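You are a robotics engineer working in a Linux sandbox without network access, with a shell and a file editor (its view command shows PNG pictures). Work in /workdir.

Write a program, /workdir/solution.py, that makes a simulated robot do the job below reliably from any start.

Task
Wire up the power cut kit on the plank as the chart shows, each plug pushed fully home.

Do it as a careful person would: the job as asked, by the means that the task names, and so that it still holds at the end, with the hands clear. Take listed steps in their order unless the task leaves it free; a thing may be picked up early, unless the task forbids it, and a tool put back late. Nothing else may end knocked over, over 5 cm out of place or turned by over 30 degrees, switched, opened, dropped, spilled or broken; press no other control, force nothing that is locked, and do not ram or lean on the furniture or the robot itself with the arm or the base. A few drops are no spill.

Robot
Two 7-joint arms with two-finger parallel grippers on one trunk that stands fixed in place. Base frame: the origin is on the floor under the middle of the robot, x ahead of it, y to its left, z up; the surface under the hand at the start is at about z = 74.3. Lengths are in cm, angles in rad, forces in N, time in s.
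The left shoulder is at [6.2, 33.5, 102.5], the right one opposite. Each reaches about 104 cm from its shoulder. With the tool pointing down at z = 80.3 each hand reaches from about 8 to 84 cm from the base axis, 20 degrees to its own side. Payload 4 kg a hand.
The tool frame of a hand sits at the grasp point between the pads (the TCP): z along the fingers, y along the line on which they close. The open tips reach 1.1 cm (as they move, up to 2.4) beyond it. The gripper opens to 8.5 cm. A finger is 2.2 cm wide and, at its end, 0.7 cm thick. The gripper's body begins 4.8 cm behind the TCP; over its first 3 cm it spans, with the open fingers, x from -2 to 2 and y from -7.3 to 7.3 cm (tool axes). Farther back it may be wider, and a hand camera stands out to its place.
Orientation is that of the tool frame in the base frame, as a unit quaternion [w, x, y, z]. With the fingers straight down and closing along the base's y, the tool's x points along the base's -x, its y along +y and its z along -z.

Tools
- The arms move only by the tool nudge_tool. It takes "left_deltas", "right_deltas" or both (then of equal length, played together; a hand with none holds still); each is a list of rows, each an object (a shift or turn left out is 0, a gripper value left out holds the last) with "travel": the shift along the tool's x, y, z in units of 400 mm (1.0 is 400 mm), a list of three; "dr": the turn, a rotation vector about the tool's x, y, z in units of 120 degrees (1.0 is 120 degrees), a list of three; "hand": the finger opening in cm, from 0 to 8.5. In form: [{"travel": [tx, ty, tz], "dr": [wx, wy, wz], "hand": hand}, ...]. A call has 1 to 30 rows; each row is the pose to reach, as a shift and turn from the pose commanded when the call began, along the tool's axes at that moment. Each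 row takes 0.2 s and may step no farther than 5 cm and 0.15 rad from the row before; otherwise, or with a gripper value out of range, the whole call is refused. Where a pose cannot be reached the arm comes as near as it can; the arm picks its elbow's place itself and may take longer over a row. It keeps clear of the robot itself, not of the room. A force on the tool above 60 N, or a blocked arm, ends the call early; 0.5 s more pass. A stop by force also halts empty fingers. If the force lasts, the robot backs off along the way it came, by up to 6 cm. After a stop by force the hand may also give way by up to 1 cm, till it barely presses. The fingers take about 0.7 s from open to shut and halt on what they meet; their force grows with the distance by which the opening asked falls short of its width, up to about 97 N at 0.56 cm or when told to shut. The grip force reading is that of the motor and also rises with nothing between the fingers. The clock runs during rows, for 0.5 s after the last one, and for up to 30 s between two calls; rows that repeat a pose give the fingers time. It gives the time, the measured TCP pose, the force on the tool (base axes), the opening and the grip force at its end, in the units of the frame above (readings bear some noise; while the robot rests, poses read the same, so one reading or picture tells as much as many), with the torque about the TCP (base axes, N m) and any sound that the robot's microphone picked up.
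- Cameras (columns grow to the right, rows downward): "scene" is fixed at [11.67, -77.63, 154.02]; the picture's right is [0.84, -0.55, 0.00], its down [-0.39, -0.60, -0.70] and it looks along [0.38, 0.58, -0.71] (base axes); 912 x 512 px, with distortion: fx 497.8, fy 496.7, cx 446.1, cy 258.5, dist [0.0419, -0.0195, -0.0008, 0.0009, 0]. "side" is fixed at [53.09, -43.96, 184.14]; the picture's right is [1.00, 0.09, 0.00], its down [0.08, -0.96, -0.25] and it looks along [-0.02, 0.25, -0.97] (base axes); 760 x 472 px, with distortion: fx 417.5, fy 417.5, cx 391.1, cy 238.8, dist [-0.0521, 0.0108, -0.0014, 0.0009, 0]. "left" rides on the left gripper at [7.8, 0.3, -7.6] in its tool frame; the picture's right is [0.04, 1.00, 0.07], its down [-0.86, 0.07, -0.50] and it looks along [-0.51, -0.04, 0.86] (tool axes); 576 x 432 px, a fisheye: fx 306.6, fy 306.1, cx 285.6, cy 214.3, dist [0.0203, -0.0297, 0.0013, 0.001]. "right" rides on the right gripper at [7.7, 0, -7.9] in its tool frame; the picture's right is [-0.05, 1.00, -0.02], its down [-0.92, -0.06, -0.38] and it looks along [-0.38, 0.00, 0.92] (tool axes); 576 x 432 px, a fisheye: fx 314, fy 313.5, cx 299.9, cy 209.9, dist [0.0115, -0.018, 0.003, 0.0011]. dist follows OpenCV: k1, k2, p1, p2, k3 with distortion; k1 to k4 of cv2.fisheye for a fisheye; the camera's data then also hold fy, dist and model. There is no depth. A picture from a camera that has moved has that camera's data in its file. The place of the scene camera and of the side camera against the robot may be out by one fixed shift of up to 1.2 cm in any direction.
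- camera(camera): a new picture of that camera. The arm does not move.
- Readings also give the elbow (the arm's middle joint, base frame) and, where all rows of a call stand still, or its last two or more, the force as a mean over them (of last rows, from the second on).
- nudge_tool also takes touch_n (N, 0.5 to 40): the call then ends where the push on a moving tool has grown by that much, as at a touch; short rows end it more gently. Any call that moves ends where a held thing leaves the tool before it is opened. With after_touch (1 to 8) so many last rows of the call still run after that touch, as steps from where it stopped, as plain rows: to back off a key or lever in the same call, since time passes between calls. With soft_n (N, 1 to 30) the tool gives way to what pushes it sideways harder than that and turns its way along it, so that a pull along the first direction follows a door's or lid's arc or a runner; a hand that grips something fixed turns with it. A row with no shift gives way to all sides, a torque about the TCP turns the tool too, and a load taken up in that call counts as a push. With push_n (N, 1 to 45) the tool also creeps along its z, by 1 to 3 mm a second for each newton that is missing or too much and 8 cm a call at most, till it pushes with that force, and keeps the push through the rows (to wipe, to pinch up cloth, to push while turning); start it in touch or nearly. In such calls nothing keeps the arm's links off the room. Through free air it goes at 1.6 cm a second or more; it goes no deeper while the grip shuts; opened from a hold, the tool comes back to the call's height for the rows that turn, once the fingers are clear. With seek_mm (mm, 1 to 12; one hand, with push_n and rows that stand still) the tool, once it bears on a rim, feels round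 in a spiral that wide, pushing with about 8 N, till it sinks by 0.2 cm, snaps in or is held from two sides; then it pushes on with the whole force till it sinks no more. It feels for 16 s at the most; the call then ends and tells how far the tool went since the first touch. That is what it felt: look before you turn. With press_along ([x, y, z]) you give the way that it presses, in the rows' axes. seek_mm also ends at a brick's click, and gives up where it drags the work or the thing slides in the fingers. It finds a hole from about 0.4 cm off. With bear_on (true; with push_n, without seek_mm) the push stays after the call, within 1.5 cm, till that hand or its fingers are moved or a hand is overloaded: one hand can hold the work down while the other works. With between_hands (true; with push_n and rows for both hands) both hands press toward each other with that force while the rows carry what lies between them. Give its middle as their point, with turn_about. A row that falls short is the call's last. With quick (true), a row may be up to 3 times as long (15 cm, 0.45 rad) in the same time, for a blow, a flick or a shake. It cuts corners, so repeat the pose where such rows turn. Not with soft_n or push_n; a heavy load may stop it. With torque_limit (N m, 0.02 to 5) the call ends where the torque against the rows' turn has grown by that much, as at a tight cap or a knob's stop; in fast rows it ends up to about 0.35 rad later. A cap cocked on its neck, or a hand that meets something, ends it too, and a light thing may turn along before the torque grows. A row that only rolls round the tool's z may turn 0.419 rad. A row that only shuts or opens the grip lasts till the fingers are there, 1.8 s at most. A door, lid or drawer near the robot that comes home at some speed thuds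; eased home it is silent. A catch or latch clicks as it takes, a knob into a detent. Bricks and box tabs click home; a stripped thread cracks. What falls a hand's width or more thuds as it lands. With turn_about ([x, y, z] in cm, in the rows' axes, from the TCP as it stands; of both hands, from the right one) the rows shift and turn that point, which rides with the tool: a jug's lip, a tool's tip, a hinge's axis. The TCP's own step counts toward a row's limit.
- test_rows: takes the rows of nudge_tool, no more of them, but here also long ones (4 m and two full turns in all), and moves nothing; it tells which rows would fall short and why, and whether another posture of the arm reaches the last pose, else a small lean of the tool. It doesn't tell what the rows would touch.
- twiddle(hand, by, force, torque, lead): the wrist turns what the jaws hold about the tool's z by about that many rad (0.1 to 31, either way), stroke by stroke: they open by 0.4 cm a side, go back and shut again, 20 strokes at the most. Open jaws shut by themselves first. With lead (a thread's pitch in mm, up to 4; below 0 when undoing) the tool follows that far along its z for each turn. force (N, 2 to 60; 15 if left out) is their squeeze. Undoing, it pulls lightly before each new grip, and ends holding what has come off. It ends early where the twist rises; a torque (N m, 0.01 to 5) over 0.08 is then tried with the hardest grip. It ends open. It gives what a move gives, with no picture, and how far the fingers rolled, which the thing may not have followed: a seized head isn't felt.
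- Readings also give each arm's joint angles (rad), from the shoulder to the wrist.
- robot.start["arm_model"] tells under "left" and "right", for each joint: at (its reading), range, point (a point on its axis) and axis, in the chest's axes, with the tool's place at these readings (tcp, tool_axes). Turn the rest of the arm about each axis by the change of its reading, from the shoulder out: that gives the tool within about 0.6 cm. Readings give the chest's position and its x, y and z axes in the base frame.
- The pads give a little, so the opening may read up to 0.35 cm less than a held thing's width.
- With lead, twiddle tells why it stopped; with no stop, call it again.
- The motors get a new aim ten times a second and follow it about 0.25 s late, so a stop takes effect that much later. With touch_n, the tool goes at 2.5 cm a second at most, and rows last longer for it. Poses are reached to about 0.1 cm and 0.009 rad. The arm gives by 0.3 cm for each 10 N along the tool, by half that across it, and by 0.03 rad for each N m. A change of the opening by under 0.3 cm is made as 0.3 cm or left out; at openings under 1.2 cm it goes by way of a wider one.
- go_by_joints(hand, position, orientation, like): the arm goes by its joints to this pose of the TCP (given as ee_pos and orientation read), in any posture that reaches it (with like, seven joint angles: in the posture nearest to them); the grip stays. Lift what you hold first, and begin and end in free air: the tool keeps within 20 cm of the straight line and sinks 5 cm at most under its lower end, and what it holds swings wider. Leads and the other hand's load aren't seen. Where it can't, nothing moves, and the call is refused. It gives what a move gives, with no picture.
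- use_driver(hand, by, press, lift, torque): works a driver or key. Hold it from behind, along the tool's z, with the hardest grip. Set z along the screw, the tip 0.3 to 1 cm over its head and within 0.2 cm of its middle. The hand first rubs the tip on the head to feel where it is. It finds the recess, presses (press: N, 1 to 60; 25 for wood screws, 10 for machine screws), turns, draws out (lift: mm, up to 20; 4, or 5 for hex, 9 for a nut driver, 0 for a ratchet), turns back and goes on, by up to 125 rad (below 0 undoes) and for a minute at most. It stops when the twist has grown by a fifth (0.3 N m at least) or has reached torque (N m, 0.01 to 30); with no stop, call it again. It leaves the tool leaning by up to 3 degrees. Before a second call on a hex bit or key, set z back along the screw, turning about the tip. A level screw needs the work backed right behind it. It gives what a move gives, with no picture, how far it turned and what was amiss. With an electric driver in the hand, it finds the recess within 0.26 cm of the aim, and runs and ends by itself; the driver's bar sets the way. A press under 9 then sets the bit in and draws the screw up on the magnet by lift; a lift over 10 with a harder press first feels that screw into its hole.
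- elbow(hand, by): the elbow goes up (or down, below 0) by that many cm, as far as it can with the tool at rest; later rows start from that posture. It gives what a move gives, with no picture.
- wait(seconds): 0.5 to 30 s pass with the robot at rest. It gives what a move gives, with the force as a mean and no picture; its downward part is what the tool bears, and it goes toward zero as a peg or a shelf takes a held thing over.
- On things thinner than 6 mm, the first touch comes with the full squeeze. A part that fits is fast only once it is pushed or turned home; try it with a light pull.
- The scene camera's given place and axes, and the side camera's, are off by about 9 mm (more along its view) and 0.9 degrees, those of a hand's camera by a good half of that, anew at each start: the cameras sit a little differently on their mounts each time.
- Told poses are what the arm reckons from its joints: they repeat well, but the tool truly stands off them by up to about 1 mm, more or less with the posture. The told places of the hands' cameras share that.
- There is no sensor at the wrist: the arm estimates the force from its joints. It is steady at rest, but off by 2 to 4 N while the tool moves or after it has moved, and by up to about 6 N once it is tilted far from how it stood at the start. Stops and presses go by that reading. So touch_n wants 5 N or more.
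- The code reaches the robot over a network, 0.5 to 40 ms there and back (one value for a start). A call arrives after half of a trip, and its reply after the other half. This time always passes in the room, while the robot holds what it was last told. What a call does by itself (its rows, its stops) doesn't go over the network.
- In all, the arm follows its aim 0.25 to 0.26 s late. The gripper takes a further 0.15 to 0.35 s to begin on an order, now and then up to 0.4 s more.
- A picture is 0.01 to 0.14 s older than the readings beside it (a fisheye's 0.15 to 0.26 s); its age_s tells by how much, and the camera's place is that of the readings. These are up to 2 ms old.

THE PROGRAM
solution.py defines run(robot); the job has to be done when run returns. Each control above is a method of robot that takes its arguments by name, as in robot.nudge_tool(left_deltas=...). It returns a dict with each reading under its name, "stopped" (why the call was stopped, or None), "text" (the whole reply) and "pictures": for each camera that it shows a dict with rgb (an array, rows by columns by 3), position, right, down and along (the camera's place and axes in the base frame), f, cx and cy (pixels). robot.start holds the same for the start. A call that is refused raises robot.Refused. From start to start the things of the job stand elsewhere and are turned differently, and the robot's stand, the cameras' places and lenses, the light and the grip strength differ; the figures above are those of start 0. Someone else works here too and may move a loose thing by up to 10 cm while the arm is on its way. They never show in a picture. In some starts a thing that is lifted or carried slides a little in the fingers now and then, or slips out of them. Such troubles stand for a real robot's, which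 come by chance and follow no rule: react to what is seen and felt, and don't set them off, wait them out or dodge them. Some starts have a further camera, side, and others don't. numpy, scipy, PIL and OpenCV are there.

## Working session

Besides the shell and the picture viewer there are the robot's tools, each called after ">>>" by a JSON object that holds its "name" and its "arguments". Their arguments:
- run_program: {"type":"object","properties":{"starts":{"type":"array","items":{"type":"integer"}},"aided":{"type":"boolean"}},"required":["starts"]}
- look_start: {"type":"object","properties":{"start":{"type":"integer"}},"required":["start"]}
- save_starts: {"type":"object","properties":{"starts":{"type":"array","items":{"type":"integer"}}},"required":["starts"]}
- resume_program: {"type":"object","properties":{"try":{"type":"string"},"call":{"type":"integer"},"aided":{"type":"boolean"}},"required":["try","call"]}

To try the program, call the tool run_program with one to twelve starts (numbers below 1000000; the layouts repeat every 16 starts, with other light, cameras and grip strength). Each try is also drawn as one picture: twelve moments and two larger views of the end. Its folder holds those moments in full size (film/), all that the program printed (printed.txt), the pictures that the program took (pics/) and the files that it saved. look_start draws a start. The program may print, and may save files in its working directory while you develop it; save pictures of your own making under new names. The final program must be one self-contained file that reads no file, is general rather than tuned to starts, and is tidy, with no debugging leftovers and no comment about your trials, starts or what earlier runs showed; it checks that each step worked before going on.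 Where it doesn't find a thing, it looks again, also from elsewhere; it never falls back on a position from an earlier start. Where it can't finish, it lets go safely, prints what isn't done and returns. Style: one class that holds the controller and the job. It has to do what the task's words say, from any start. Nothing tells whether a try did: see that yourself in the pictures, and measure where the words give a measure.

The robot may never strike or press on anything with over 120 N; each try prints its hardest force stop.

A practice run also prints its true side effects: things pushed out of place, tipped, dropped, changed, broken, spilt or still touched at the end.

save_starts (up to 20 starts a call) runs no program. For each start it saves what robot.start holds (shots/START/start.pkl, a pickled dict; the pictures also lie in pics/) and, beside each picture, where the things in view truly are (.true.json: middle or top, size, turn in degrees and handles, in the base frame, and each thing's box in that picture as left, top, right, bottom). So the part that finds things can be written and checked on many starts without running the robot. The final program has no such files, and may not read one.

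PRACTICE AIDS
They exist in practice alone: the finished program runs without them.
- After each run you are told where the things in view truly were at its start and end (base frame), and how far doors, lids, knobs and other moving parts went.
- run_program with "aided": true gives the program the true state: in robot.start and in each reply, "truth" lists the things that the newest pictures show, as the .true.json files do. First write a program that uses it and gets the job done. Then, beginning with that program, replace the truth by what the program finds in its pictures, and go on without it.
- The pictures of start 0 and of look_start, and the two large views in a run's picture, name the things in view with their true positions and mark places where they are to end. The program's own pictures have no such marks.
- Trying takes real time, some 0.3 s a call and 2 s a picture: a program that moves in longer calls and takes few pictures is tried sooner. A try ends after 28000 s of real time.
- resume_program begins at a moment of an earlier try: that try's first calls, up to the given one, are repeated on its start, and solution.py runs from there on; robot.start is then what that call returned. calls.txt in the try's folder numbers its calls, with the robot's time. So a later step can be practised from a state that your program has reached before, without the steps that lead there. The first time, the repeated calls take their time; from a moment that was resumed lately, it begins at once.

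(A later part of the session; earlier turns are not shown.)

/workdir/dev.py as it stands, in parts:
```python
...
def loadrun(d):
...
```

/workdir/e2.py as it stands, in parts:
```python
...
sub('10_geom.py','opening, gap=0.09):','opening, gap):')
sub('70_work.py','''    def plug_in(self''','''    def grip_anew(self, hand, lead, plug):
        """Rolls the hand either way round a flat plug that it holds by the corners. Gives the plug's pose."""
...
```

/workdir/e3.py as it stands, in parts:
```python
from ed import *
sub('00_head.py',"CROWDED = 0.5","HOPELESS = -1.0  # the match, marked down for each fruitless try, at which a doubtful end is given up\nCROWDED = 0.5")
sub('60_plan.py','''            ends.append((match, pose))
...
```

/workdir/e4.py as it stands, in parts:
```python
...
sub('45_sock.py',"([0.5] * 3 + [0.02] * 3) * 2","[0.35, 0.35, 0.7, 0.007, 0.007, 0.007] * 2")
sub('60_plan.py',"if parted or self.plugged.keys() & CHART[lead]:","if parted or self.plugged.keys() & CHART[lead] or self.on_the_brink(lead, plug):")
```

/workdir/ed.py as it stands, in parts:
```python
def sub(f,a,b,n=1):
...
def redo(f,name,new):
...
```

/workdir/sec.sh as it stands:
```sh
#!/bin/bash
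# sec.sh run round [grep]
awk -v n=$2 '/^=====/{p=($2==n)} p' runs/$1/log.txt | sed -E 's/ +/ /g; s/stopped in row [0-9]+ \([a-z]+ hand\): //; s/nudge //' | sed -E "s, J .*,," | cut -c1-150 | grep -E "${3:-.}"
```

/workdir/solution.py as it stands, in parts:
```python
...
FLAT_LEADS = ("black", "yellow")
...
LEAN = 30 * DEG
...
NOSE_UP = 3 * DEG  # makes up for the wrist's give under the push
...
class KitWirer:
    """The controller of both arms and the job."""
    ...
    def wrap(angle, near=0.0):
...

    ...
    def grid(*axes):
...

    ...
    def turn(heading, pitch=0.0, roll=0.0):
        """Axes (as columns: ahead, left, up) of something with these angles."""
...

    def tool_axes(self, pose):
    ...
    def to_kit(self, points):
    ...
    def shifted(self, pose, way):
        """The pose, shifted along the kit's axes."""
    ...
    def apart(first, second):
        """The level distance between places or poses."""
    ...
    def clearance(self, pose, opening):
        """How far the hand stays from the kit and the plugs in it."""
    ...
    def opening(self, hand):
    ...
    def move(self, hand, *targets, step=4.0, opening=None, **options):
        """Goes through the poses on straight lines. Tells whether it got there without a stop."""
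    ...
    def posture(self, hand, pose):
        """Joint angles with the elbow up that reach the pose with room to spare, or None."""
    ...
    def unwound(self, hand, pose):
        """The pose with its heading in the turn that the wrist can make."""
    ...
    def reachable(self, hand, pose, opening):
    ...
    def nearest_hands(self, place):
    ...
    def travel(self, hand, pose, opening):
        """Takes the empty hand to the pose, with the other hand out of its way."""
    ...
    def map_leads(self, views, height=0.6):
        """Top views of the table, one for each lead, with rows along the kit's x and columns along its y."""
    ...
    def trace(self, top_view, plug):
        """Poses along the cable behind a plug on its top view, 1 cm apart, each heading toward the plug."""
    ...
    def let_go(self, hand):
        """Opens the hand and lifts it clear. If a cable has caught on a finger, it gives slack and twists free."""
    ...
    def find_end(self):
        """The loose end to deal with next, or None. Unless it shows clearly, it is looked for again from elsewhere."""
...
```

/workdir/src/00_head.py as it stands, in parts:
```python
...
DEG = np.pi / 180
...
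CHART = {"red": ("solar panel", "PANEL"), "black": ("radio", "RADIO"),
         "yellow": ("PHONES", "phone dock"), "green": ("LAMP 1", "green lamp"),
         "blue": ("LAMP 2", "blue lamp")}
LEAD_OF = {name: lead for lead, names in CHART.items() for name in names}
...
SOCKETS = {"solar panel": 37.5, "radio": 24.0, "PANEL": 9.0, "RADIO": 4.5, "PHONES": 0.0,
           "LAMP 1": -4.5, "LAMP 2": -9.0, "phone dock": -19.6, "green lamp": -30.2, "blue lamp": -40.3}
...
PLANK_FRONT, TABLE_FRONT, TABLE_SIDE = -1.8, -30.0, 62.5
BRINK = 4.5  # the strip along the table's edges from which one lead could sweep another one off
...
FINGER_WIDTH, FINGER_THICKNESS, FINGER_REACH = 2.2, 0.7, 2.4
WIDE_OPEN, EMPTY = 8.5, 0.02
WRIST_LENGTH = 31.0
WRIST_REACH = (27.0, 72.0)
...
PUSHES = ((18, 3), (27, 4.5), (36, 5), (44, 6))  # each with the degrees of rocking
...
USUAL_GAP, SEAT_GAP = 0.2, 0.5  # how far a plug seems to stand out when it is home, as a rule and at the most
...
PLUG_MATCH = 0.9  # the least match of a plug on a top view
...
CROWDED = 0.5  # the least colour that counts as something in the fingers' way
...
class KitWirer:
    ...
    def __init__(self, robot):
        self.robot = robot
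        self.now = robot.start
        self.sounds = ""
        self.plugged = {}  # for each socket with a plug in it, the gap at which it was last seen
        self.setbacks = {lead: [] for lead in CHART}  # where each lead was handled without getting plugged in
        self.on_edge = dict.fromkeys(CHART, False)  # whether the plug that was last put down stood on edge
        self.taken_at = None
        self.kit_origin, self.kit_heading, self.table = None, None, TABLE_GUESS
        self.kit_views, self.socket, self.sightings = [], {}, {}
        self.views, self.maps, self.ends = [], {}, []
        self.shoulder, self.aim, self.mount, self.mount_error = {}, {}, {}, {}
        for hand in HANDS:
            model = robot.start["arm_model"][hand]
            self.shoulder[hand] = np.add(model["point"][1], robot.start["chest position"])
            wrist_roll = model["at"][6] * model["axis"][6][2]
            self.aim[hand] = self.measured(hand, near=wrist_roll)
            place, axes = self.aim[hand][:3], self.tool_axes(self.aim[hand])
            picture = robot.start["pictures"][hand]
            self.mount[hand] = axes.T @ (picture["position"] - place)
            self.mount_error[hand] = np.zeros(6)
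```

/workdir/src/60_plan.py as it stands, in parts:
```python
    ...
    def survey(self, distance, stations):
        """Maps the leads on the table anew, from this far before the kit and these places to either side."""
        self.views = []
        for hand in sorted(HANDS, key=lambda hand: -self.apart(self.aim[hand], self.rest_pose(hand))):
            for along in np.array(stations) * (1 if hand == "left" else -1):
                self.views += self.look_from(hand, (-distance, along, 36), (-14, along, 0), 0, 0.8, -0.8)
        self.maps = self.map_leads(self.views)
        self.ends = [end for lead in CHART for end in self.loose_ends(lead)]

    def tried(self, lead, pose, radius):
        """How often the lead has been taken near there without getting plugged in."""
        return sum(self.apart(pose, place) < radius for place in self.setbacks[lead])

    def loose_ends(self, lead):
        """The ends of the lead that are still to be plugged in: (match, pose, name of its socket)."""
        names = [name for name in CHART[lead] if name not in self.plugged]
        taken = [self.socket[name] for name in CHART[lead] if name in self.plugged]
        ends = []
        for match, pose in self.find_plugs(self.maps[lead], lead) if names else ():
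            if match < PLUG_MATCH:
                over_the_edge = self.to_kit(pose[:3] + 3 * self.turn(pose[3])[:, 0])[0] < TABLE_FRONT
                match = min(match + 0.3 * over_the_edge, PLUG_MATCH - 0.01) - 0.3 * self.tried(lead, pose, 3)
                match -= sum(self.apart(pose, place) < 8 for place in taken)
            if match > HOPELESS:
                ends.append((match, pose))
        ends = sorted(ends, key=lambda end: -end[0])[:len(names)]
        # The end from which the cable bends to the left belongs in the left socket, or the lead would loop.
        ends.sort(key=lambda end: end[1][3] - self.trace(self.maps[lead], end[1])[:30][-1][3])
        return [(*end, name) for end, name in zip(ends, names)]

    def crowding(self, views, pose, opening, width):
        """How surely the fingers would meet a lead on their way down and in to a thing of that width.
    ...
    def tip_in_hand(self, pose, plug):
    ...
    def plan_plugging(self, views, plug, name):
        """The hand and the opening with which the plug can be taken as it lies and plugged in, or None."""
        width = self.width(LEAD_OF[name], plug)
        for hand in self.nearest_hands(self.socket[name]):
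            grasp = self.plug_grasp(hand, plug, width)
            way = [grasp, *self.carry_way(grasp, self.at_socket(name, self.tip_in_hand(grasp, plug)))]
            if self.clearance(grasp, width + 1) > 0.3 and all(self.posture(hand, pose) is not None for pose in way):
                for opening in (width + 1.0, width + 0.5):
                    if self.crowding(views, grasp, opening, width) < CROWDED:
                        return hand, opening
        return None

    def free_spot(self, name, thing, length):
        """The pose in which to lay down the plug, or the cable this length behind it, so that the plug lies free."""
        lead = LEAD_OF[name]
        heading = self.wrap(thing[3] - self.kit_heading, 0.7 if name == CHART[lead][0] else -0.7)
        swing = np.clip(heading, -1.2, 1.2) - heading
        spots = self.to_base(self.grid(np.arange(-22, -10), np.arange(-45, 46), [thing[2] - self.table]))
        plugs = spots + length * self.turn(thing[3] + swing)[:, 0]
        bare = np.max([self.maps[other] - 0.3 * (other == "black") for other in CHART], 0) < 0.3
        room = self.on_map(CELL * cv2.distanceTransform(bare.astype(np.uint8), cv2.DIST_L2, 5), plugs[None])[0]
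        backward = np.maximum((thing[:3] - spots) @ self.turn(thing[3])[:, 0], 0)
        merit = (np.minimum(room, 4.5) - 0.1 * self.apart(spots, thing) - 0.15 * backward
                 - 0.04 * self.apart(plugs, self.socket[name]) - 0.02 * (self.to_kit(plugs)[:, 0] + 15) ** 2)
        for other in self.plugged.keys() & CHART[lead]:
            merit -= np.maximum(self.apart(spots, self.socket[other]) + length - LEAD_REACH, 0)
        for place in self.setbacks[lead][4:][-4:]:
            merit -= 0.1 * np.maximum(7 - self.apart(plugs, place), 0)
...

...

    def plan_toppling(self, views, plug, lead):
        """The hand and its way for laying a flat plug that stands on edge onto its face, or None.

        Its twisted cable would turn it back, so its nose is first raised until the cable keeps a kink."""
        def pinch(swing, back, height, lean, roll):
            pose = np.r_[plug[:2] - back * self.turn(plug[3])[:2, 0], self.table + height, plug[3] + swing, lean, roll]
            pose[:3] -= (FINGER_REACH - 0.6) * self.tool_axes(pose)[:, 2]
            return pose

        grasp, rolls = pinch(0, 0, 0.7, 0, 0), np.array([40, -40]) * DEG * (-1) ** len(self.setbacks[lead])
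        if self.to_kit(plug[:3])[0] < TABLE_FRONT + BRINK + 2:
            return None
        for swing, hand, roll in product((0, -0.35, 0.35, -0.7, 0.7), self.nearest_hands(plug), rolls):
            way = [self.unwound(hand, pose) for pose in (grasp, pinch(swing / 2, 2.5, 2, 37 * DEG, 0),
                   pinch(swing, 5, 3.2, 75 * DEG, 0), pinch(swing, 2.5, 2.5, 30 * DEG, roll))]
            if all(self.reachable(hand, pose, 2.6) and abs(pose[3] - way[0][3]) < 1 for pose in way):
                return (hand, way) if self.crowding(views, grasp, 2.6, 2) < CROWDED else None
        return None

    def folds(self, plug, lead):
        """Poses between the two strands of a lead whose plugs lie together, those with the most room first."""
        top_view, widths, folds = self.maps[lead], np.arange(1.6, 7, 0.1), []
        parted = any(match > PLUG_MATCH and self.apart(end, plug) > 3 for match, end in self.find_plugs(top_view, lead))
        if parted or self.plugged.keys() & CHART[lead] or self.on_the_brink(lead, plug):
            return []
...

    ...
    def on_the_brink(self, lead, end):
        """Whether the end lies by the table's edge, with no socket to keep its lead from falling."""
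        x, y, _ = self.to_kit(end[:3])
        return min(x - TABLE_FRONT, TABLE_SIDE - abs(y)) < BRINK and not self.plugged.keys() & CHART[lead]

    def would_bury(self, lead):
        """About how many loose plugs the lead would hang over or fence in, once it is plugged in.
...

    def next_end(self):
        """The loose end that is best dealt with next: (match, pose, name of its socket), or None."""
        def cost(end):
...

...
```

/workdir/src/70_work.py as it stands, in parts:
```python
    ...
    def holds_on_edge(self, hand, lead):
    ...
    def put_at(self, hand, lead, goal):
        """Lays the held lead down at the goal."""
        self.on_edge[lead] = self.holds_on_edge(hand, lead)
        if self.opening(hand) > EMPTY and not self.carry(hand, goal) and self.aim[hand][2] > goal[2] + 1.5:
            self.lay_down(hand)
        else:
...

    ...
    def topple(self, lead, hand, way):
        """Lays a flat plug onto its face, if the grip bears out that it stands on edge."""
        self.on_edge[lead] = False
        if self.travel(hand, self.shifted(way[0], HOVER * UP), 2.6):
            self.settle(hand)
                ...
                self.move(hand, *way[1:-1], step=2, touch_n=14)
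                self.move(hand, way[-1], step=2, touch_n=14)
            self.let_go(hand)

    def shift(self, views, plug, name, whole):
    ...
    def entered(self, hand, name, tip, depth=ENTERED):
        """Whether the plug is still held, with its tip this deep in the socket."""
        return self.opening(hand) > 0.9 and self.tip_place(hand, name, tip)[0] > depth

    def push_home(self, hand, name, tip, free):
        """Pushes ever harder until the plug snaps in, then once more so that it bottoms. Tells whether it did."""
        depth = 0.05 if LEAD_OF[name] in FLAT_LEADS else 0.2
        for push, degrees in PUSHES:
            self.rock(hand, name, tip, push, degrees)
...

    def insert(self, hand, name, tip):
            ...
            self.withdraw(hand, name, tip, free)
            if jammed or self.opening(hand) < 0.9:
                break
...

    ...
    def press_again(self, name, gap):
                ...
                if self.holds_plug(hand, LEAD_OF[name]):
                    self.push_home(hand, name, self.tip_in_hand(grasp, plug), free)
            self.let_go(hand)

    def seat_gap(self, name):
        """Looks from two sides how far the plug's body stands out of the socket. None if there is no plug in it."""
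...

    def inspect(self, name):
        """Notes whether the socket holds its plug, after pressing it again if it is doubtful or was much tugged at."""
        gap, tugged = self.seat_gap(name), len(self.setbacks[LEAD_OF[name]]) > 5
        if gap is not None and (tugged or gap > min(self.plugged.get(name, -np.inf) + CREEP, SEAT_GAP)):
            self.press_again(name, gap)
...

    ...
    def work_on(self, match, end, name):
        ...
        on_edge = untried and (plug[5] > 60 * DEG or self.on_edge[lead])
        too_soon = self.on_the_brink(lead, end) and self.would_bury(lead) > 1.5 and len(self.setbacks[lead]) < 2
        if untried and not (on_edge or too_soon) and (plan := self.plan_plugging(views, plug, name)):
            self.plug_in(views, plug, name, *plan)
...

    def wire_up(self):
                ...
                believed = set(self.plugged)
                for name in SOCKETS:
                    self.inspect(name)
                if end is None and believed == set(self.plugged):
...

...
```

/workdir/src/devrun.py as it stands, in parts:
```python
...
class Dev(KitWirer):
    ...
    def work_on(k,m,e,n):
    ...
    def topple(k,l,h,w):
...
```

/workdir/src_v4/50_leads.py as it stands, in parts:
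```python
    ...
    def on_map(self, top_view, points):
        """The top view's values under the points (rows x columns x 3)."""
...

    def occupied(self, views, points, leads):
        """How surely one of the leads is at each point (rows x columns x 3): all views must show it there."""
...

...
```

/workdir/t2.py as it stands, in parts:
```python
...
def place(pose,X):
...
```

```bash
cd /workdir && cat > e.py <<'E'
from ed import *
sub('00_head.py','''        self.on_edge = dict.fromkeys(CHART, False)  # whether the plug that was last put down stood on edge
''','''        self.pointing = dict.fromkeys(CHART, 0.0)  # how far to the left each lead's plugs pointed while both were loose
        self.left_at = {}  # where each lead was last let go, if it was held by a plug
        self.on_edge = dict.fromkeys(CHART, False)  # whether that plug was left standing on edge
''')
sub('60_plan.py','''        self.ends = [end for lead in CHART for end in self.loose_ends(lead)]
''','''        self.ends = [end for lead in CHART for end in self.loose_ends(lead)]
        for lead in CHART:
            if (plugs := self.clear_ends(lead)) and not self.begun(lead):
                self.pointing[lead] = np.mean([np.sin(pose[3] - self.kit_heading) for _, pose, _ in plugs])

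    def begun(self, lead):
        return any(name in self.plugged for name in CHART[lead])

    def clear_ends(self, lead):
        return [end for end in self.ends if end[0] >= PLUG_MATCH and end[2] in CHART[lead]]
''')
sub('60_plan.py','''                match = min(match + 0.3 * over_the_edge, PLUG_MATCH - 0.01) - 0.3 * self.tried(lead, pose, 3)
                match -= sum(self.apart(pose, place) < 8 for place in taken)
''','''                match = min(match + 0.3 * over_the_edge, PLUG_MATCH - 0.01)
                match -= sum(self.apart(pose, place) < 8 for place in taken)
                if lead not in self.left_at or self.apart(pose, self.left_at[lead]) > 7:
                    match -= 0.3 * self.tried(lead, pose, 3)
''')
sub('60_plan.py','''            if self.clearance(grasp, width + 1) > 0.3 and all(self.posture(hand, pose) is not None for pose in way):
                for opening''','''            if abs(grasp[3] - self.kit_heading - self.pointing[LEAD_OF[name]]) > np.pi:
                continue  # turning the plug this way round would loop its lead
            if self.clearance(grasp, width + 1) > 0.3 and all(self.posture(hand, pose) is not None for pose in way):
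                for opening''')
sub('60_plan.py','0.7 if name == CHART[lead][0] else -0.7','self.pointing[lead]')
sub('60_plan.py','if parted or self.plugged.keys() & CHART[lead] or','if parted or self.begun(lead) or')
sub('60_plan.py','< BRINK and not self.plugged.keys() & CHART[lead]','< BRINK and not self.begun(lead)')
redo('60_plan.py','plan_toppling','''    def plan_toppling(self, views, plug, lead):
        """The hand and its way for laying a flat plug that stands on edge onto its face, or None.

        Its cable would turn it back, so it is first reared up in line with the cable, until that keeps a kink."""
        def pinch(place, height, heading, lean, roll):
            pose = np.r_[place[:2], self.table + height, heading, lean * DEG, roll * DEG]
            pose[:3] -= (FINGER_REACH - 0.6) * self.tool_axes(pose)[:, 2]
            return pose

        cable = self.trace(self.maps[lead], plug)[:8][-1][3]
        bend = self.wrap(2 * (cable - plug[3])) / 2
        kink = plug[:3] - 3 * self.turn(plug[3])[:, 0] - 2 * self.turn(cable)[:, 0]
        swings, rolls = (bend, bend - np.copysign(np.pi, bend)), np.array([40, -40]) * (-1) ** len(self.setbacks[lead])
        for extra, swing, hand, roll in product((0.3, 0, 0.6, -0.3), swings, self.nearest_hands(plug), rolls):
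            grasp = self.unwound(hand, pinch(plug, 0.7, plug[3], 0, 0))
            heading = grasp[3] + swing + extra * np.copysign(1, swing)
            way = [grasp, pinch((plug[:3] + kink) / 2, 2.2, (grasp[3] + 3 * heading) / 4, 37, 0),
                   pinch(kink, 3.2, heading, 75, 0), pinch(kink + 2.5 * self.turn(heading)[:, 0], 2.5, heading, 30, roll)]
            on_table = self.to_kit(way[-1][:3])[0] > TABLE_FRONT + BRINK
            if on_table and all(self.reachable(hand, pose, 2.6) for pose in way):
                return (hand, way) if self.crowding(views, grasp, 2.6, 2) < CROWDED else None
        return None
''')
redo('60_plan.py','next_end','''    def too_soon(self, lead, end):
        """Whether the end is only to be moved off the brink for now, because its lead would bury others."""
        return self.on_the_brink(lead, end) and self.would_bury(lead) > 1.5 and len(self.setbacks[lead]) < 2

    def leading_end(self, end):
        """The end itself or, if its lead would cross itself on the way to the socket, the lead's other end."""
        lead = LEAD_OF[end[2]]
        ends = self.clear_ends(lead)
        if len(ends) < 2 or self.too_soon(lead, end[1]) or len(self.setbacks[lead]) > 3:
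            return end
        return ends[int(self.pointing[lead] > 0)]

    def next_end(self):
        """The loose end that is best dealt with next: (match, pose, name of its socket), or None."""
        def cost(end):
            match, first, name = self.leading_end(end)
            pose, lead = end[1], LEAD_OF[name]
            out = -self.to_kit(pose[:3])[0]
            urgent = self.on_the_brink(lead, pose) and self.tried(lead, pose, 8) < 3
            awkward = match < PLUG_MATCH or self.plan_plugging(self.views, first, name) is None
            at_risk = not 9 < out < 23
            hidden = any(self.sightings[other] == 0 for other in CHART[lead])
            return (2 * self.would_bury(lead) + awkward + (0.03 - urgent) * out - 1.5 * at_risk - 8 * self.begun(lead)
                    + 4 * hidden + 0.8 * self.tried(lead, pose, 1.5) + max(len(self.setbacks[lead]) - 4, 0))

        return self.leading_end(min(self.ends, key=cost)) if self.ends else None
''')
sub('70_work.py','''        too_soon = self.on_the_brink(lead, end) and self.would_bury(lead) > 1.5 and len(self.setbacks[lead]) < 2
        if untried and not (on_edge or too_soon) and''','''        self.left_at.pop(lead, None)
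        self.on_edge[lead] = False
        if untried and not (on_edge or self.too_soon(lead, end)) and''')
sub('70_work.py','''        self.on_edge[lead] = self.holds_on_edge(hand, lead)
''','''        if self.opening(hand) > BODY_GRIP:
            self.left_at[lead], self.on_edge[lead] = goal, self.holds_on_edge(hand, lead)
''')
sub('70_work.py','''        self.on_edge[lead] = False
        if self.travel(hand, self.shifted(way[0]''','''        if self.travel(hand, self.shifted(way[0]''')
sub('70_work.py','''                self.move(hand, way[-1], step=2, touch_n=14)
''','''                self.move(hand, way[-1], step=2, touch_n=14)
                self.left_at[lead] = self.aim[hand]
''')
sub('70_work.py','self.opening(hand) < 0.9','self.opening(hand) < BODY_GRIP')
sub('70_work.py','self.opening(hand) > 0.9','self.opening(hand) > BODY_GRIP')
sub('00_head.py','WIDE_OPEN, EMPTY = 8.5, 0.02\n','WIDE_OPEN, BODY_GRIP, EMPTY = 8.5, 0.88, 0.02  # openings: the widest, the least on a plug\'s body, on nothing\n')
sub('70_work.py','def push_home(self, hand, name, tip, free):','def push_home(self, hand, name, tip, free, pushes=PUSHES):')
sub('70_work.py','for push, degrees in PUSHES:','for push, degrees in pushes:')
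sub('70_work.py','''                    self.push_home(hand, name, self.tip_in_hand(grasp, plug), free)
''','''                    pushes = PUSHES if gap > SEAT_GAP or name not in self.plugged else PUSHES[:-1]
                    self.push_home(hand, name, self.tip_in_hand(grasp, plug), free, pushes)
''')
sub('70_work.py','''    def inspect(self, name):
        """Notes whether the socket holds its plug, after pressing it again if it is doubtful or was much tugged at."""
        gap, tugged = self.seat_gap(name), len(self.setbacks[LEAD_OF[name]]) > 5
''','''    def inspect(self, name, tugged=False):
        """Notes whether the socket holds its plug, after pressing it again if it is doubtful or was much tugged at."""
        gap = self.seat_gap(name)
''')
sub('70_work.py','''                for name in SOCKETS:
                    self.inspect(name)''','''                for name in SOCKETS:
                    self.inspect(name, tugged=len(self.setbacks[LEAD_OF[name]]) > 5)''')
E
python3 e.py && cat src/[0-9]*.py src/devrun.py > solution.py && python3 -c "import solution" && awk 'length>120' src/[0-9]*.py; cat dev.py | head -40
cat > t_top.py <<'E'
from dev import *
for d,lead in (('046_start54','black'),('046_start135','yellow')):
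    k,ev=loadrun(d); n=-1
    for e in ev:
        if e[0]=='survey': n+=1; S=e
        if e[0]=='close' and e[2]==lead and e[4] is not None and e[4][5]>1 and len(e[1])==3 and n<36:
            k.maps=k.map_leads(S[1]); k.plugged=S[2]; p=e[4]; T=k.trace(k.maps[lead],p); r=k.plan_toppling(e[1],p,lead)
            print(d[9:],n,k.to_kit(p[:3])[:2].round(),round((p[3]-k.kit_heading)/DEG),len(T),round((T[:8][-1][3]-k.kit_heading)/DEG),r and (r[0],round((r[1][2][3]-k.kit_heading)/DEG)))
E
python3 t_top.py
```

```text
                   pinch(kink, 3.2, heading, 75, 0), pinch(kink + 2.5 * self.turn(heading)[:, 0], 2.5, heading, 30, roll)]
import pickle, glob, numpy as np, cv2, types, os
from montage import montage
np.set_printoptions(precision=2,suppress=True,linewidth=200)
src=''.join(open(f).read() for f in sorted(glob.glob('src/[0-9]*.py')))
open('/tmp/sol_dev.py','w').write(src)
exec(compile(src,'/tmp/sol_dev.py','exec'))
def datas():
    return {int(d.split('start')[1].split('/')[0]):d for d in sorted(glob.glob('runs/00[78]_start*/data.pkl'))}
def load(s):
    D=pickle.load(open(datas()[s],'rb'))
    k=KitWirer(types.SimpleNamespace(start=D['robot']))
    k.kit_origin,k.kit_heading=D['kit']
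    return k,D
def bgr(v): return np.ascontiguousarray(v['rgb'][...,::-1])
SLACK=.1
ALL=(0,17,2,19,4,21,6,23,8,25,10,27,12,29,14,31)
def loadfit(s):
    k,D=load(s); f='/tmp/fit%d.pkl'%s
    if not os.path.exists(f):
        k.fit_sockets(D['cal']); k.table=np.median([t['foot_top_z'][0] for t in D['truth'] if t['name'].endswith('plug')]); k.kit_origin[2]=k.table
        pickle.dump({a:getattr(k,a) for a in ('scale','kit_heading','table','kit_origin','mount_error','socket') if hasattr(k,a)},open(f,'wb'))
    k.__dict__.update(pickle.load(open(f,'rb')))
    c=lambda v:k.corrected(v,k.mount_error[v['camera']])
    D['survey']=[c(v) for v in D['survey']]; D['cal']=[c(v) for v in D['cal']]; D['close']=[(t,[c(v) for v in vs]) for t,vs in D['close']]
    return k,D
def loadrun(d):
    D=pickle.load(open('runs/%s/data.pkl'%d,'rb')); k=KitWirer(types.SimpleNamespace(start=D['start'])); k.__dict__.update(D['state'])
    for e in D['ev']:
        for v in e[1]:
            if 'rgb' not in v: v['rgb']=cv2.imdecode(v['jpg'],1)
    return k,D['ev']
def runs(*n): return [os.path.basename(os.path.dirname(f)) for a in n for f in sorted(glob.glob('runs/%03d_*/data.pkl'%a))]
def near(v,p,lead):
    T=[t for t in v['truth'] if t['name'].startswith(lead)]
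    if not T: return None
    t=min(T,key=lambda t:np.linalg.norm(np.array(t['centre'])-p[:3])); return np.r_[t['centre'],(t['yaw']+90)*DEG,(t['tilt']-90)*DEG,0]
def kp(k,p): return np.r_[k.to_kit(p[:3]),(p[3]-k.kit_heading)/DEG,p[4:]/DEG]
def ortho(k,V,c=.14,U=(62,-62)):
    x=np.arange(6,-36,-c); u=np.arange(U[0],U[1],-c)
    P=k.to_base(np.stack(np.broadcast_arrays(x[:,None],u[None],.5),-1)); best=np.zeros(P.shape[:2]); out=np.zeros(P.shape,np.uint8)
54 6 [-21.  10.] 159 34 196 ('right', -1)
54 7 [-19.  17.] 87 17 160 None
54 8 [-21.  13.] 101 34 188 ('right', -9)
54 9 [-20.  11.] 110 34 202 ('left', 5)
54 11 [-19.  16.] 73 34 173 ('left', 11)
54 12 [-19.  14.] 86 34 182 ('right', -15)
54 13 [-20.  12.] 104 34 191 ('right', -6)
54 14 [-20.  10.] 112 16 204 ('left', 7)
54 15 [-18.   9.] 112 16 213 ('left', 16)
54 16 [-17.   7.] 116 16 226 ('right', 29)
54 17 [-16.   6.] 125 3 162 ('left', -36)
54 18 [-14.   5.] 128 3 132 ('left', -65)
54 29 [-18.  10.] 85 3 94 ('right', 112)
54 30 [-18.   9.] 94 3 94 ('right', 111)
54 31 [-17.   8.] 106 3 106 ('left', -91)
54 32 [-16.   6.] 117 3 126 ('left', -71)
54 33 [-17.  14.] 54 3 63 ('left', 81)
54 35 [-11.  19.] 42 3 60 ('left', 77)
135 13 [-11. -21.] -10 3 -47 ('right', -64)
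135 16 [-12. -21.] 1 2 -4 ('right', -21)
```

```bash
cd /workdir && cat > e.py <<'E'
from ed import *
sub('50_leads.py','''    def occupied(self''','''    def kink_behind(self, top_view, plug):
        """The cable's pose where it bends away behind a plug, however sharply, heading toward the plug."""
        backs, headings = self.grid(np.arange(2.5, 4.6, 0.25), plug[3] + np.linspace(-2.4, 2.4, 49)).T
        places = plug[:3] - np.outer(backs, self.turn(plug[3])[:, 0])
        ways = np.c_[np.cos(headings), np.sin(headings), 0 * headings]
        colour = self.on_map(top_view, places - np.linspace(1, 5, 17)[:, None, None] * ways)
        best = np.argmax(np.minimum(colour, 0.5).mean(0) - 0.03 * np.abs(backs - 3))
        return np.r_[places[best], headings[best], 0, 0]

    def occupied(self''')
redo('60_plan.py','plan_toppling','''    def plan_toppling(self, views, plug, lead):
        """The hand and its way for laying a flat plug that stands on edge onto its face, or None.

        Its cable would turn it back, so it is first reared up in line with the cable, until that keeps a kink."""
        def pinch(place, height, heading, lean, roll):
            pose = np.r_[place[:2], self.table + height, heading, lean * DEG, roll * DEG]
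            pose[:3] -= (FINGER_REACH - 0.6) * self.tool_axes(pose)[:, 2]
            return pose

        kink = self.kink_behind(self.maps[lead], plug)
        foot, bend = kink[:3] - 2 * self.turn(kink[3])[:, 0], self.wrap(2 * (kink[3] - plug[3])) / 2
        swings, rolls = (bend, bend - np.copysign(np.pi, bend)), np.array([40, -40]) * (-1) ** len(self.setbacks[lead])
        for extra, swing, hand, roll in product((0.3, 0, 0.6, -0.3), swings, self.nearest_hands(plug), rolls):
            grasp = self.unwound(hand, pinch(plug, 0.7, plug[3], 0, 0))
            heading = grasp[3] + swing + extra * np.copysign(1, swing)
            goal = foot + 2.5 * self.turn(heading)[:, 0]
            way = [grasp, pinch((plug[:3] + foot) / 2, 2.2, (grasp[3] + 3 * heading) / 4, 37, 0),
                   pinch(foot, 3.2, heading, 75, 0), pinch(goal, 2.5, heading, 30, roll)]
            if self.to_kit(goal)[0] > TABLE_FRONT + BRINK and all(self.reachable(hand, pose, 2.6) for pose in way):
                return (hand, way) if self.crowding(views, grasp, 2.6, 2) < CROWDED else None
        return None
''')
E
python3 e.py; sed -i 's/round((T\[:8\]\[-1\]\[3\]-k.kit_heading)\/DEG)/round((k.kink_behind(k.maps[lead],p)[3]-k.kit_heading)\/DEG)/' t_top.py; python3 t_top.py
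cat > src/exp_stress.py <<'E'

class Stress(Dev):
    forced=False; target=None
    def next_end(k):
        k.ends=[e for e in k.ends if LEAD_OF[e[2]]==k.lead]; return super().next_end()
    def holds_on_edge(k,h,l): return k.forced and k.opening(h)>.9 or super().holds_on_edge(h,l)
    def plug_in(k,V,p,n,h,o):
        k.target=bool(k.plugged); k.got=False; super().plug_in(V,p,n,h,o); k.target=False
        if k.got:
            k.S.append('OK'); k.count+=1
            if plan:=k.plan_toppling([],p,k.lead):
                k.forced=True; KitWirer.topple(k,k.lead,*plan); k.forced=False; k.S.append('!')
            k.S.append('\n')
    def carry(k,h,g):
        if k.target and abs(g[4]-LEAN-NOSE_UP)<1e-6: k.got=True; return False
        return super().carry(h,g)
    def lay_down(k,h):
        k.let_go(h) if k.target and k.got else super().lay_down(h)
    def wire_up(k):
        k.lead=FLAT_LEADS[int(k.kit_origin[1]>0)]; k.count=0
        for i in range(24):
            k.got=False; k.work_on(*k.find_end())
            if k.got: k.setbacks[k.lead]=[k.setbacks[k.lead][-1]] if k.S[-2]!='!' else []; k.left_at={}
Dev0=Dev; Dev=Stress
import builtins
def print(*a,**kw):
    if not str(a[0]).startswith('Not done'): builtins.print(*[x.replace('phone:','').replace('PHONE:','').replace('radio:','').replace('RADIO:','') if isinstance(x,str) else x for x in a],**kw)
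E
cat src/[0-9]*.py src/devrun.py src/exp_stress.py > solution.py && python3 -c "import solution" && awk 'length>120' src/[0-9]*.py
```

```text
54 6 [-21.  10.] 159 34 176 ('right', -21)
54 7 [-19.  17.] 87 17 144 None
54 8 [-21.  13.] 101 34 176 ('right', -21)
54 9 [-20.  11.] 110 34 190 ('right', -7)
54 11 [-19.  16.] 73 34 159 ('left', -56)
54 12 [-19.  14.] 86 34 160 ('right', -20)
54 13 [-20.  12.] 104 34 178 ('right', -19)
54 14 [-20.  10.] 112 16 192 ('left', -5)
54 15 [-18.   9.] 112 16 198 ('left', 1)
54 16 [-17.   7.] 116 16 213 ('left', 16)
54 17 [-16.   6.] 125 3 228 ('left', 31)
54 18 [-14.   5.] 128 3 242 ('left', 45)
54 29 [-18.  10.] 85 3 200 ('left', 3)
54 30 [-18.   9.] 94 3 214 ('left', 17)
54 31 [-17.   8.] 106 3 221 ('left', 23)
54 32 [-16.   6.] 117 3 232 ('left', 35)
54 33 [-17.  14.] 54 3 175 ('left', -40)
54 35 [-11.  19.] 42 3 122 ('left', -75)
135 13 [-11. -21.] -10 3 -130 ('right', 67)
135 16 [-12. -21.] 1 2 -125 ('right', 72)
```

>>> {"name": "run_program", "arguments": {"starts": [2,4,6,7], "aided": true}}

```text
start 2: the program ran to its end; ended at 1770 s after 954 calls; force stops 0; side effects: none; picture: runs/047_start2/film.png
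truly, at the start (base frame, cm): red lead middle [59.1, 5.4, 73.6]; red plug middle [53.0, -5.7, 73.9], turned 152.0 degrees; red plug middle [60.8, -6.8, 73.9], turned -169.0 degrees; black lead middle [54.9, 13.5, 73.5]; black plug middle [47.7, 6.8, 73.8], turned 145.0 degrees; black plug middle [50.3, 4.3, 73.8], turned 147.0 degrees; yellow lead middle [58.5, -27.0, 73.5]; yellow plug middle [54.3, -17.8, 73.8], turned 12.0 degrees; yellow plug middle [58.6, -16.9, 73.8], turned 12.0 degrees; green lead middle [40.4, -28.8, 73.6]; green plug middle [35.0, -42.2, 73.9], turned 157.0 degrees; green plug middle [47.5, -36.9, 73.9], turned 172.0 degrees; blue lead middle [53.4, -40.8, 73.5]; blue plug middle [50.7, -29.0, 73.9], turned 5.0 degrees; blue plug middle [53.5, -27.4, 73.9], turned 1.0 degrees
truly, at the end (base frame, cm): red lead middle [58.2, 6.0, 73.6]; red plug middle [49.9, -4.3, 73.9], turned 151.0 degrees; red plug middle [62.0, -6.8, 73.9], turned -174.0 degrees; black lead middle [60.7, 5.0, 75.5]; black plug middle [57.8, -6.7, 73.8], turned -135.0 degrees; black plug middle [74.2, 5.6, 78.0], turned -104.0 degrees; yellow lead middle [58.5, -27.4, 73.5]; yellow plug middle [54.3, -17.8, 73.8], turned 13.0 degrees; yellow plug middle [58.6, -17.7, 73.8], turned 15.0 degrees; green lead middle [40.4, -28.8, 73.6]; green plug middle [35.0, -42.2, 73.9], turned 157.0 degrees; green plug middle [47.5, -36.9, 73.9], turned 172.0 degrees; blue lead middle [53.4, -40.8, 73.5]; blue plug middle [50.7, -29.0, 73.9], turned 5.0 degrees; blue plug middle [53.5, -27.4, 73.9], turned 1.0 degrees
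 010. (reach) OK!
 OK!
 (edge)[thud] (topple) (topple)[thud] nofit,(-) (topple) nofit,(-)take0.3/0.2, (topple)[thud] nofit,(-)take1.0/0.0, nofit,noplan, nofit,noplan, nofit,(-)take1.0/0.0, nofit,(-)take1.0/0.0, nofit,(-)take1.5/0.3,[STOP in row 1 (right hand): the held thing left the tool; the commanded pose ]carryX( the held thin), nofit,(-)take1.6/0.1,carryX(: the force on), (kit) (topple) (reach) nofit,(-)take-0.0/0.1, OK!
 OK!
 1686

start 4: the program ran to its end; ended at 2117 s after 1153 calls; force stops 0; side effects: none; picture: runs/047_start4/film.png
truly, at the start (base frame, cm): red lead middle [55.7, 25.4, 73.7]; red plug middle [54.9, 13.0, 74.0], turned -173.0 degrees; red plug middle [59.3, 13.5, 74.0], turned -173.0 degrees; black lead middle [50.0, 25.0, 73.7]; black plug middle [44.3, 16.6, 73.8], turned 153.0 degrees; black plug middle [48.1, 15.0, 73.8], turned 163.0 degrees; yellow lead middle [58.3, -15.2, 73.7]; yellow plug middle [60.5, -8.5, 73.9], turned 25.0 degrees; yellow plug middle [57.6, -4.2, 73.8], turned -10.0 degrees; green lead middle [56.9, -38.4, 74.1]; green plug middle [49.3, -42.3, 74.3], turned 131.0 degrees; green plug middle [52.5, -50.5, 74.0], turned 175.0 degrees; blue lead middle [59.8, -31.4, 73.7]; blue plug middle [51.7, -22.4, 74.0], turned 71.0 degrees; blue plug middle [64.1, -17.7, 74.0], turned -17.0 degrees
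truly, at the end (base frame, cm): red lead middle [63.6, 24.2, 73.9]; red plug middle [60.0, 13.2, 74.0], turned -26.0 degrees; red plug middle [63.1, 11.9, 74.0], turned 1.0 degrees; black lead middle [62.9, 30.1, 75.3]; black plug middle [64.2, 28.8, 73.9], turned -87.0 degrees; black plug middle [68.6, 21.8, 78.0], turned -91.0 degrees; yellow lead middle [58.3, -15.2, 73.7]; yellow plug middle [60.5, -8.5, 73.9], turned 25.0 degrees; yellow plug middle [57.6, -4.2, 73.8], turned -10.0 degrees; green lead middle [56.9, -38.4, 74.1]; green plug middle [49.3, -42.3, 74.3], turned 131.0 degrees; green plug middle [52.5, -50.5, 74.0], turned 175.0 degrees; blue lead middle [59.8, -31.4, 73.7]; blue plug middle [51.7, -22.4, 74.0], turned 71.0 degrees; blue plug middle [64.1, -17.7, 74.0], turned -17.0 degrees
 01. OK!
 OK!
 OK!
 (topple) (crowd) anew1.89>1.68,OK!
 (topple) OK!
 OK!
 OK!
 OK!
 OK!
 OK!
 OK[STOP in row 3 (left hand): the arm was blocked; the commanded pose is now the][STOP in row 3 (left hand): the arm was blocked (upper arm on something outsid][STOP in row 5 (left hand): the arm was blocked (upper arm on something outsid][STOP in row 3 (left hand): the arm was blocked (upper arm on something outsid]!
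 OK!
 OK!
 OK!
 OK!
 anew1.89>1.72,OKtake0.2/1.8,!
 OKtake0.3/1.7,!
 OK
 OKtake0.4/1.6,!
 take0.2/1.7,OK
 1976

start 6: the program ran to its end; ended at 1745 s after 918 calls; force stops 0; side effects: none; picture: runs/047_start6/film.png
truly, at the start (base frame, cm): red lead middle [50.9, 41.0, 75.1]; red plug middle [56.7, 27.6, 75.4], turned -149.0 degrees; red plug middle [61.8, 37.7, 75.4], turned -146.0 degrees; black lead middle [47.5, 38.7, 75.1]; black plug middle [44.7, 28.8, 75.2], turned -170.0 degrees; black plug middle [53.7, 29.3, 75.6], turned -145.0 degrees; yellow lead middle [48.1, 12.5, 75.0]; yellow plug middle [53.8, 19.9, 75.2], turned -8.0 degrees; yellow plug middle [58.2, 14.6, 75.2], turned -74.0 degrees; green lead middle [54.8, -21.1, 75.1]; green plug middle [57.6, -32.6, 75.4], turned -171.0 degrees; green plug middle [56.0, -31.9, 75.4], turned -176.0 degrees; blue lead middle [63.7, -15.1, 75.0]; blue plug middle [54.0, -5.7, 75.4], turned 24.0 degrees; blue plug middle [64.8, -2.1, 75.4], turned 62.0 degrees
truly, at the end (base frame, cm): red lead middle [50.9, 41.0, 75.1]; red plug middle [56.7, 27.6, 75.4], turned -149.0 degrees; red plug middle [61.8, 37.7, 75.4], turned -146.0 degrees; black lead middle [47.5, 38.7, 75.1]; black plug middle [44.7, 28.8, 75.2], turned -170.0 degrees; black plug middle [53.7, 29.3, 75.6], turned -145.0 degrees; yellow lead middle [57.9, -1.5, 76.4]; yellow plug middle [57.6, 14.1, 76.0], turned 3.0 degrees; yellow plug middle [68.6, -10.9, 79.5], turned -90.0 degrees; green lead middle [54.8, -21.1, 75.1]; green plug middle [57.6, -32.6, 75.4], turned -171.0 degrees; green plug middle [56.0, -31.9, 75.4], turned -176.0 degrees; blue lead middle [64.1, -15.2, 75.0]; blue plug middle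 [52.9, -6.7, 75.4], turned 41.0 degrees; blue plug middle [64.8, -2.1, 75.4], turned 60.0 degrees
 0. OK!
 OK!
 (kit) (topple) (tried)take0.3/0.6, OK!
 OK!
  (tried)take0.3/0.2,  (tried)take0.3/0.2,  (tried)take0.3/0.2,  (tried)take0.2/0.2,  (tried)take0.3/0.2,  (tried)take0.3/0.2,  (tried)take0.3/0.2,  (tried)take0.3/0.2, 1540

start 7: the program ran to its end; ended at 1756 s after 988 calls; force stops 0; side effects: none; picture: runs/047_start7/film.png
truly, at the start (base frame, cm): red lead middle [58.1, 41.6, 75.2]; red plug middle [54.1, 37.4, 75.6], turned 172.0 degrees; red plug middle [56.8, 28.0, 75.6], turned -141.0 degrees; black lead middle [35.6, 41.7, 75.0]; black plug middle [40.1, 31.8, 75.4], turned -120.0 degrees; black plug middle [44.8, 37.9, 75.4], turned -142.0 degrees; yellow lead middle [46.2, 4.5, 75.4]; yellow plug middle [41.0, 13.0, 75.4], turned 25.0 degrees; yellow plug middle [45.5, 14.9, 75.4], turned 10.0 degrees; green lead middle [54.6, -17.3, 75.2]; green plug middle [48.9, -29.0, 75.6], turned 134.0 degrees; green plug middle [55.4, -25.0, 75.6], turned 117.0 degrees; blue lead middle [50.7, 4.3, 75.2]; blue plug middle [49.4, 17.5, 75.6], turned 4.0 degrees; blue plug middle [54.1, 16.5, 75.6], turned -12.0 degrees
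truly, at the end (base frame, cm): red lead middle [57.9, 41.9, 75.2]; red plug middle [53.5, 37.4, 75.6], turned 172.0 degrees; red plug middle [57.3, 29.5, 75.6], turned -130.0 degrees; black lead middle [35.6, 41.7, 75.0]; black plug middle [40.1, 31.8, 75.4], turned -120.0 degrees; black plug middle [44.8, 37.9, 75.4], turned -142.0 degrees; yellow lead middle [55.5, 2.7, 76.4]; yellow plug middle [54.2, 11.9, 75.8], turned -124.0 degrees; yellow plug middle [69.2, -0.9, 79.6], turned -85.0 degrees; green lead middle [54.6, -17.3, 75.2]; green plug middle [48.9, -29.0, 75.6], turned 134.0 degrees; green plug middle [55.4, -25.0, 75.6], turned 117.0 degrees; blue lead middle [52.9, 7.9, 75.2]; blue plug middle [48.7, 18.7, 75.6], turned -8.0 degrees; blue plug middle [55.4, 22.1, 75.6], turned -3.0 degrees
 0. OK!
 (crowd) OK[thud]!
 (crowd) OK
 (tried) OK!
 OK!
 (crowd) OK
 (tried) OK
 (tried) OK
 (tried) OK!
 OK
 (tried) OK!
 anew1.85>1.72,OK
 (tried) take0.2/1.7,OK!
 OKtake0.2/1.6,!
 1696
```

```bash
cd /workdir && cp final_v4.py solution.py; grep -B4 -A1 "arm was blocked" runs/047_start4/log.txt | sed -E 's/ +/ /g; s/stopped in row [0-9]+ \([a-z]+ hand\): //; s/nudge //' | cut -c1-200 | head -10; for r in 8 9 10 11; do ./sec.sh 047_start6 $r "=====|FIT|TOPPLE|TAKE|SHIFT|force"; done; grep -h -B3 thud runs/047_start[27]/log.txt | sed -E 's/ +/ /g; s/nudge //; s/ J .*//' | cut -c1-120; python3 sv.py 047_start6:7,8,9,10:0 047_start2:4,5,6,7,8,9,11,16:18
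```

```text
 l [ -17.77 21.65 2.42 -101.66 0.01 -0.16] [ 0. -1.1 -0.3] 2.64 1368.0 J [-0. 0.9 -0.5 1.7 0.6 0.7 0.9]
 l [ -17.78 21.64 2.51 -102.07 -0.01 0.16] [ 0. -0.9 0.5] 1.64 1369.4 J [-0. 0.9 -0.5 1.7 0.6 0.7 0.9]
TAKE 0.01 1.64
 l [-16.89 28.28 3.65 -84.68 74.86 -0.05] [-1.2 -0.1 2.8] 1.64 1372.6 J [-1.1 1.8 -1.2 1.6 0.3 0.9 1.8]
 l [-17.11 27.31 3.7 -85.26 69.77 4.82] [-0.5 0.9 3.1] 1.64 1373.6 the arm was blocked; the commanded pose is now the measured J [-1.1 1.7 -1.2 1.7 0.3 0.8 1.8]
 l [-17.07 27.36 3.61 -85.22 70.24 4.68] [-1. 0.2 3.3] 2.64 1374.7 J [-1.1 1.7 -1.2 1.7 0.3 0.8 1.8]
 l [-17.8 26.09 4.4 -86.49 70.99 4.07] [-2.2 0.8 2.2] 2.64 1377.8 the arm was blocked (upper arm on something outside); the co J [-1.1 1.7 -1.2 1.7 0.3 0.8 1.8]
 l [-18.06 24.14 10. -87.13 71.93 3.51] [0.6 0.9 3. ] 2.64 1381.7 the arm was blocked (upper arm on something outside); the co J [-1.1 1.6 -1.3 1.7 0.3 0.7 1.7]
 l [-18.35 22.21 9.57 -82.99 71.72 3.44] [-2.2 0. 3.1] 4.04 1383.5 the arm was blocked (upper arm on something outside); the co J [-1.1 1.6 -1.2 1.8 0.3 0.6 1.7]
 l [-18.4 22.2 16.02 -83.07 71.68 3.49] [-0.8 1.9 4.7] 4.04 1386.5 J [-1.1 1.5 -1.3 1.9 0.2 0.6 1.6]
===== 8 PHONES 1.18 [-6.9 -0.25 0.49 75. 0. 0. ]
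FIT 3 [-6.97 -0.31 1.36 75.56 22.18 0. ] true [-6.9 -0.2 1.33 68.96 26. 0. ]
===== 9 PHONES 1.16 [-6.9 -0.25 0.49 75. 0. 0. ]
FIT 3 [-6.99 -0.32 1.43 75.97 22.76 0. ] true [-6.9 -0.2 1.33 68.96 26. 0. ]
SHIFT ('left', array([-8.07, -3.06, 2.35, 53.06, 0. , 0. ]), 1.6, array([-14. , 1. , 2.65, 53.06, 0. , 0. ]))
TAKE 0.26 0.16
===== 10 PHONES 1.18 [-14.1 3.35 0.49 105. 0. 0. ]
FIT 3 [-14.12 3.55 1.5 107.77 27.73 0. ] true [-14.03 3.63 1.43 94.96 29. 0. ]
===== 11 PHONES 1.19 [-14.1 3.5 0.49 105. 0. 0. ]
FIT 3 [-14.16 3.56 1.49 107.65 27.76 0. ] true [-14.03 3.63 1.43 94.96 29. 0. ]
SHIFT ('left', array([-13.64, 0.66, 2.35, 84.73, 0. , 0. ]), 1.6, array([-11. , 4. , 2.65, 68.75, 0. , 0. ]))
TAKE 0.26 0.2
 r [-13.97 3.98 2.85 110.85 -0.01 -0.16] [-0.1 -0.8 -0.1] 1.97 574.2
 r [-13.93 4. 7.88 110.85 -0.01 -0.16] [-0.9 -0.4 -1.2] 1.97 576.7
 r [-13.95 3.97 16.04 110.85 -0.01 -0.16] [-1.2 0.1 -1.5] 1.97 580.5
 r [-18.83 -12.46 27.23 -0.08 9.12 0.1 ] [-0.8 0.7 -1.1] 8.53 584.2 thud
--
 r [-12. 9.17 3.65 -47.84 30.3 39.81] [-4.8 -0.9 3.7] 1.97 706.0
 r [-15.05 9.14 7.31 -48.01 30.06 39.86] [-2.7 -1.7 2.5] 1.97 708.5
 r [-15.1 9.19 16.02 -47.89 30.12 39.86] [-5.2 -1.9 1.9] 1.97 712.5
 r [-18.89 -12.59 27.17 0.03 8.78 0.05] [-2.5 0.4 -0.4] 8.53 715.5 thud
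--
 r [-12.43 4.79 3.65 -53.7 29.69 40.17] [-2.8 -1.2 1.9] 1.97 991.7
 r [-15.45 5.08 7.36 -53.7 29.69 40.17] [-3. -2.6 1.9] 1.97 994.2
 r [-15.46 5.14 16. -53.58 29.75 40.17] [-4. -1.9 0.9] 1.97 998.2
 r [-18.91 -12.51 27.29 -0.31 9.01 0.11] [-0.9 0.2 0.3] 8.53 1001.3 thud
--
 r [-16.6 -8.11 3.65 88.57 29.78 -39.87] [-0.1 -0.4 -0.8] 1.65 435.9
 r [-16.6 -8.11 3.65 88.57 29.78 -39.87] [-0.1 -0.4 -1. ] 2.68 437.0
 r [-18.87 -10.1 7.36 88.57 29.78 -39.87] [ 0.1 0.3 -1.7] 2.68 439.5
 r [-18.84 -10.04 16.05 88.57 29.78 -39.87] [ 0.3 -1.1 -1.8] 2.68 443.5 thud
```

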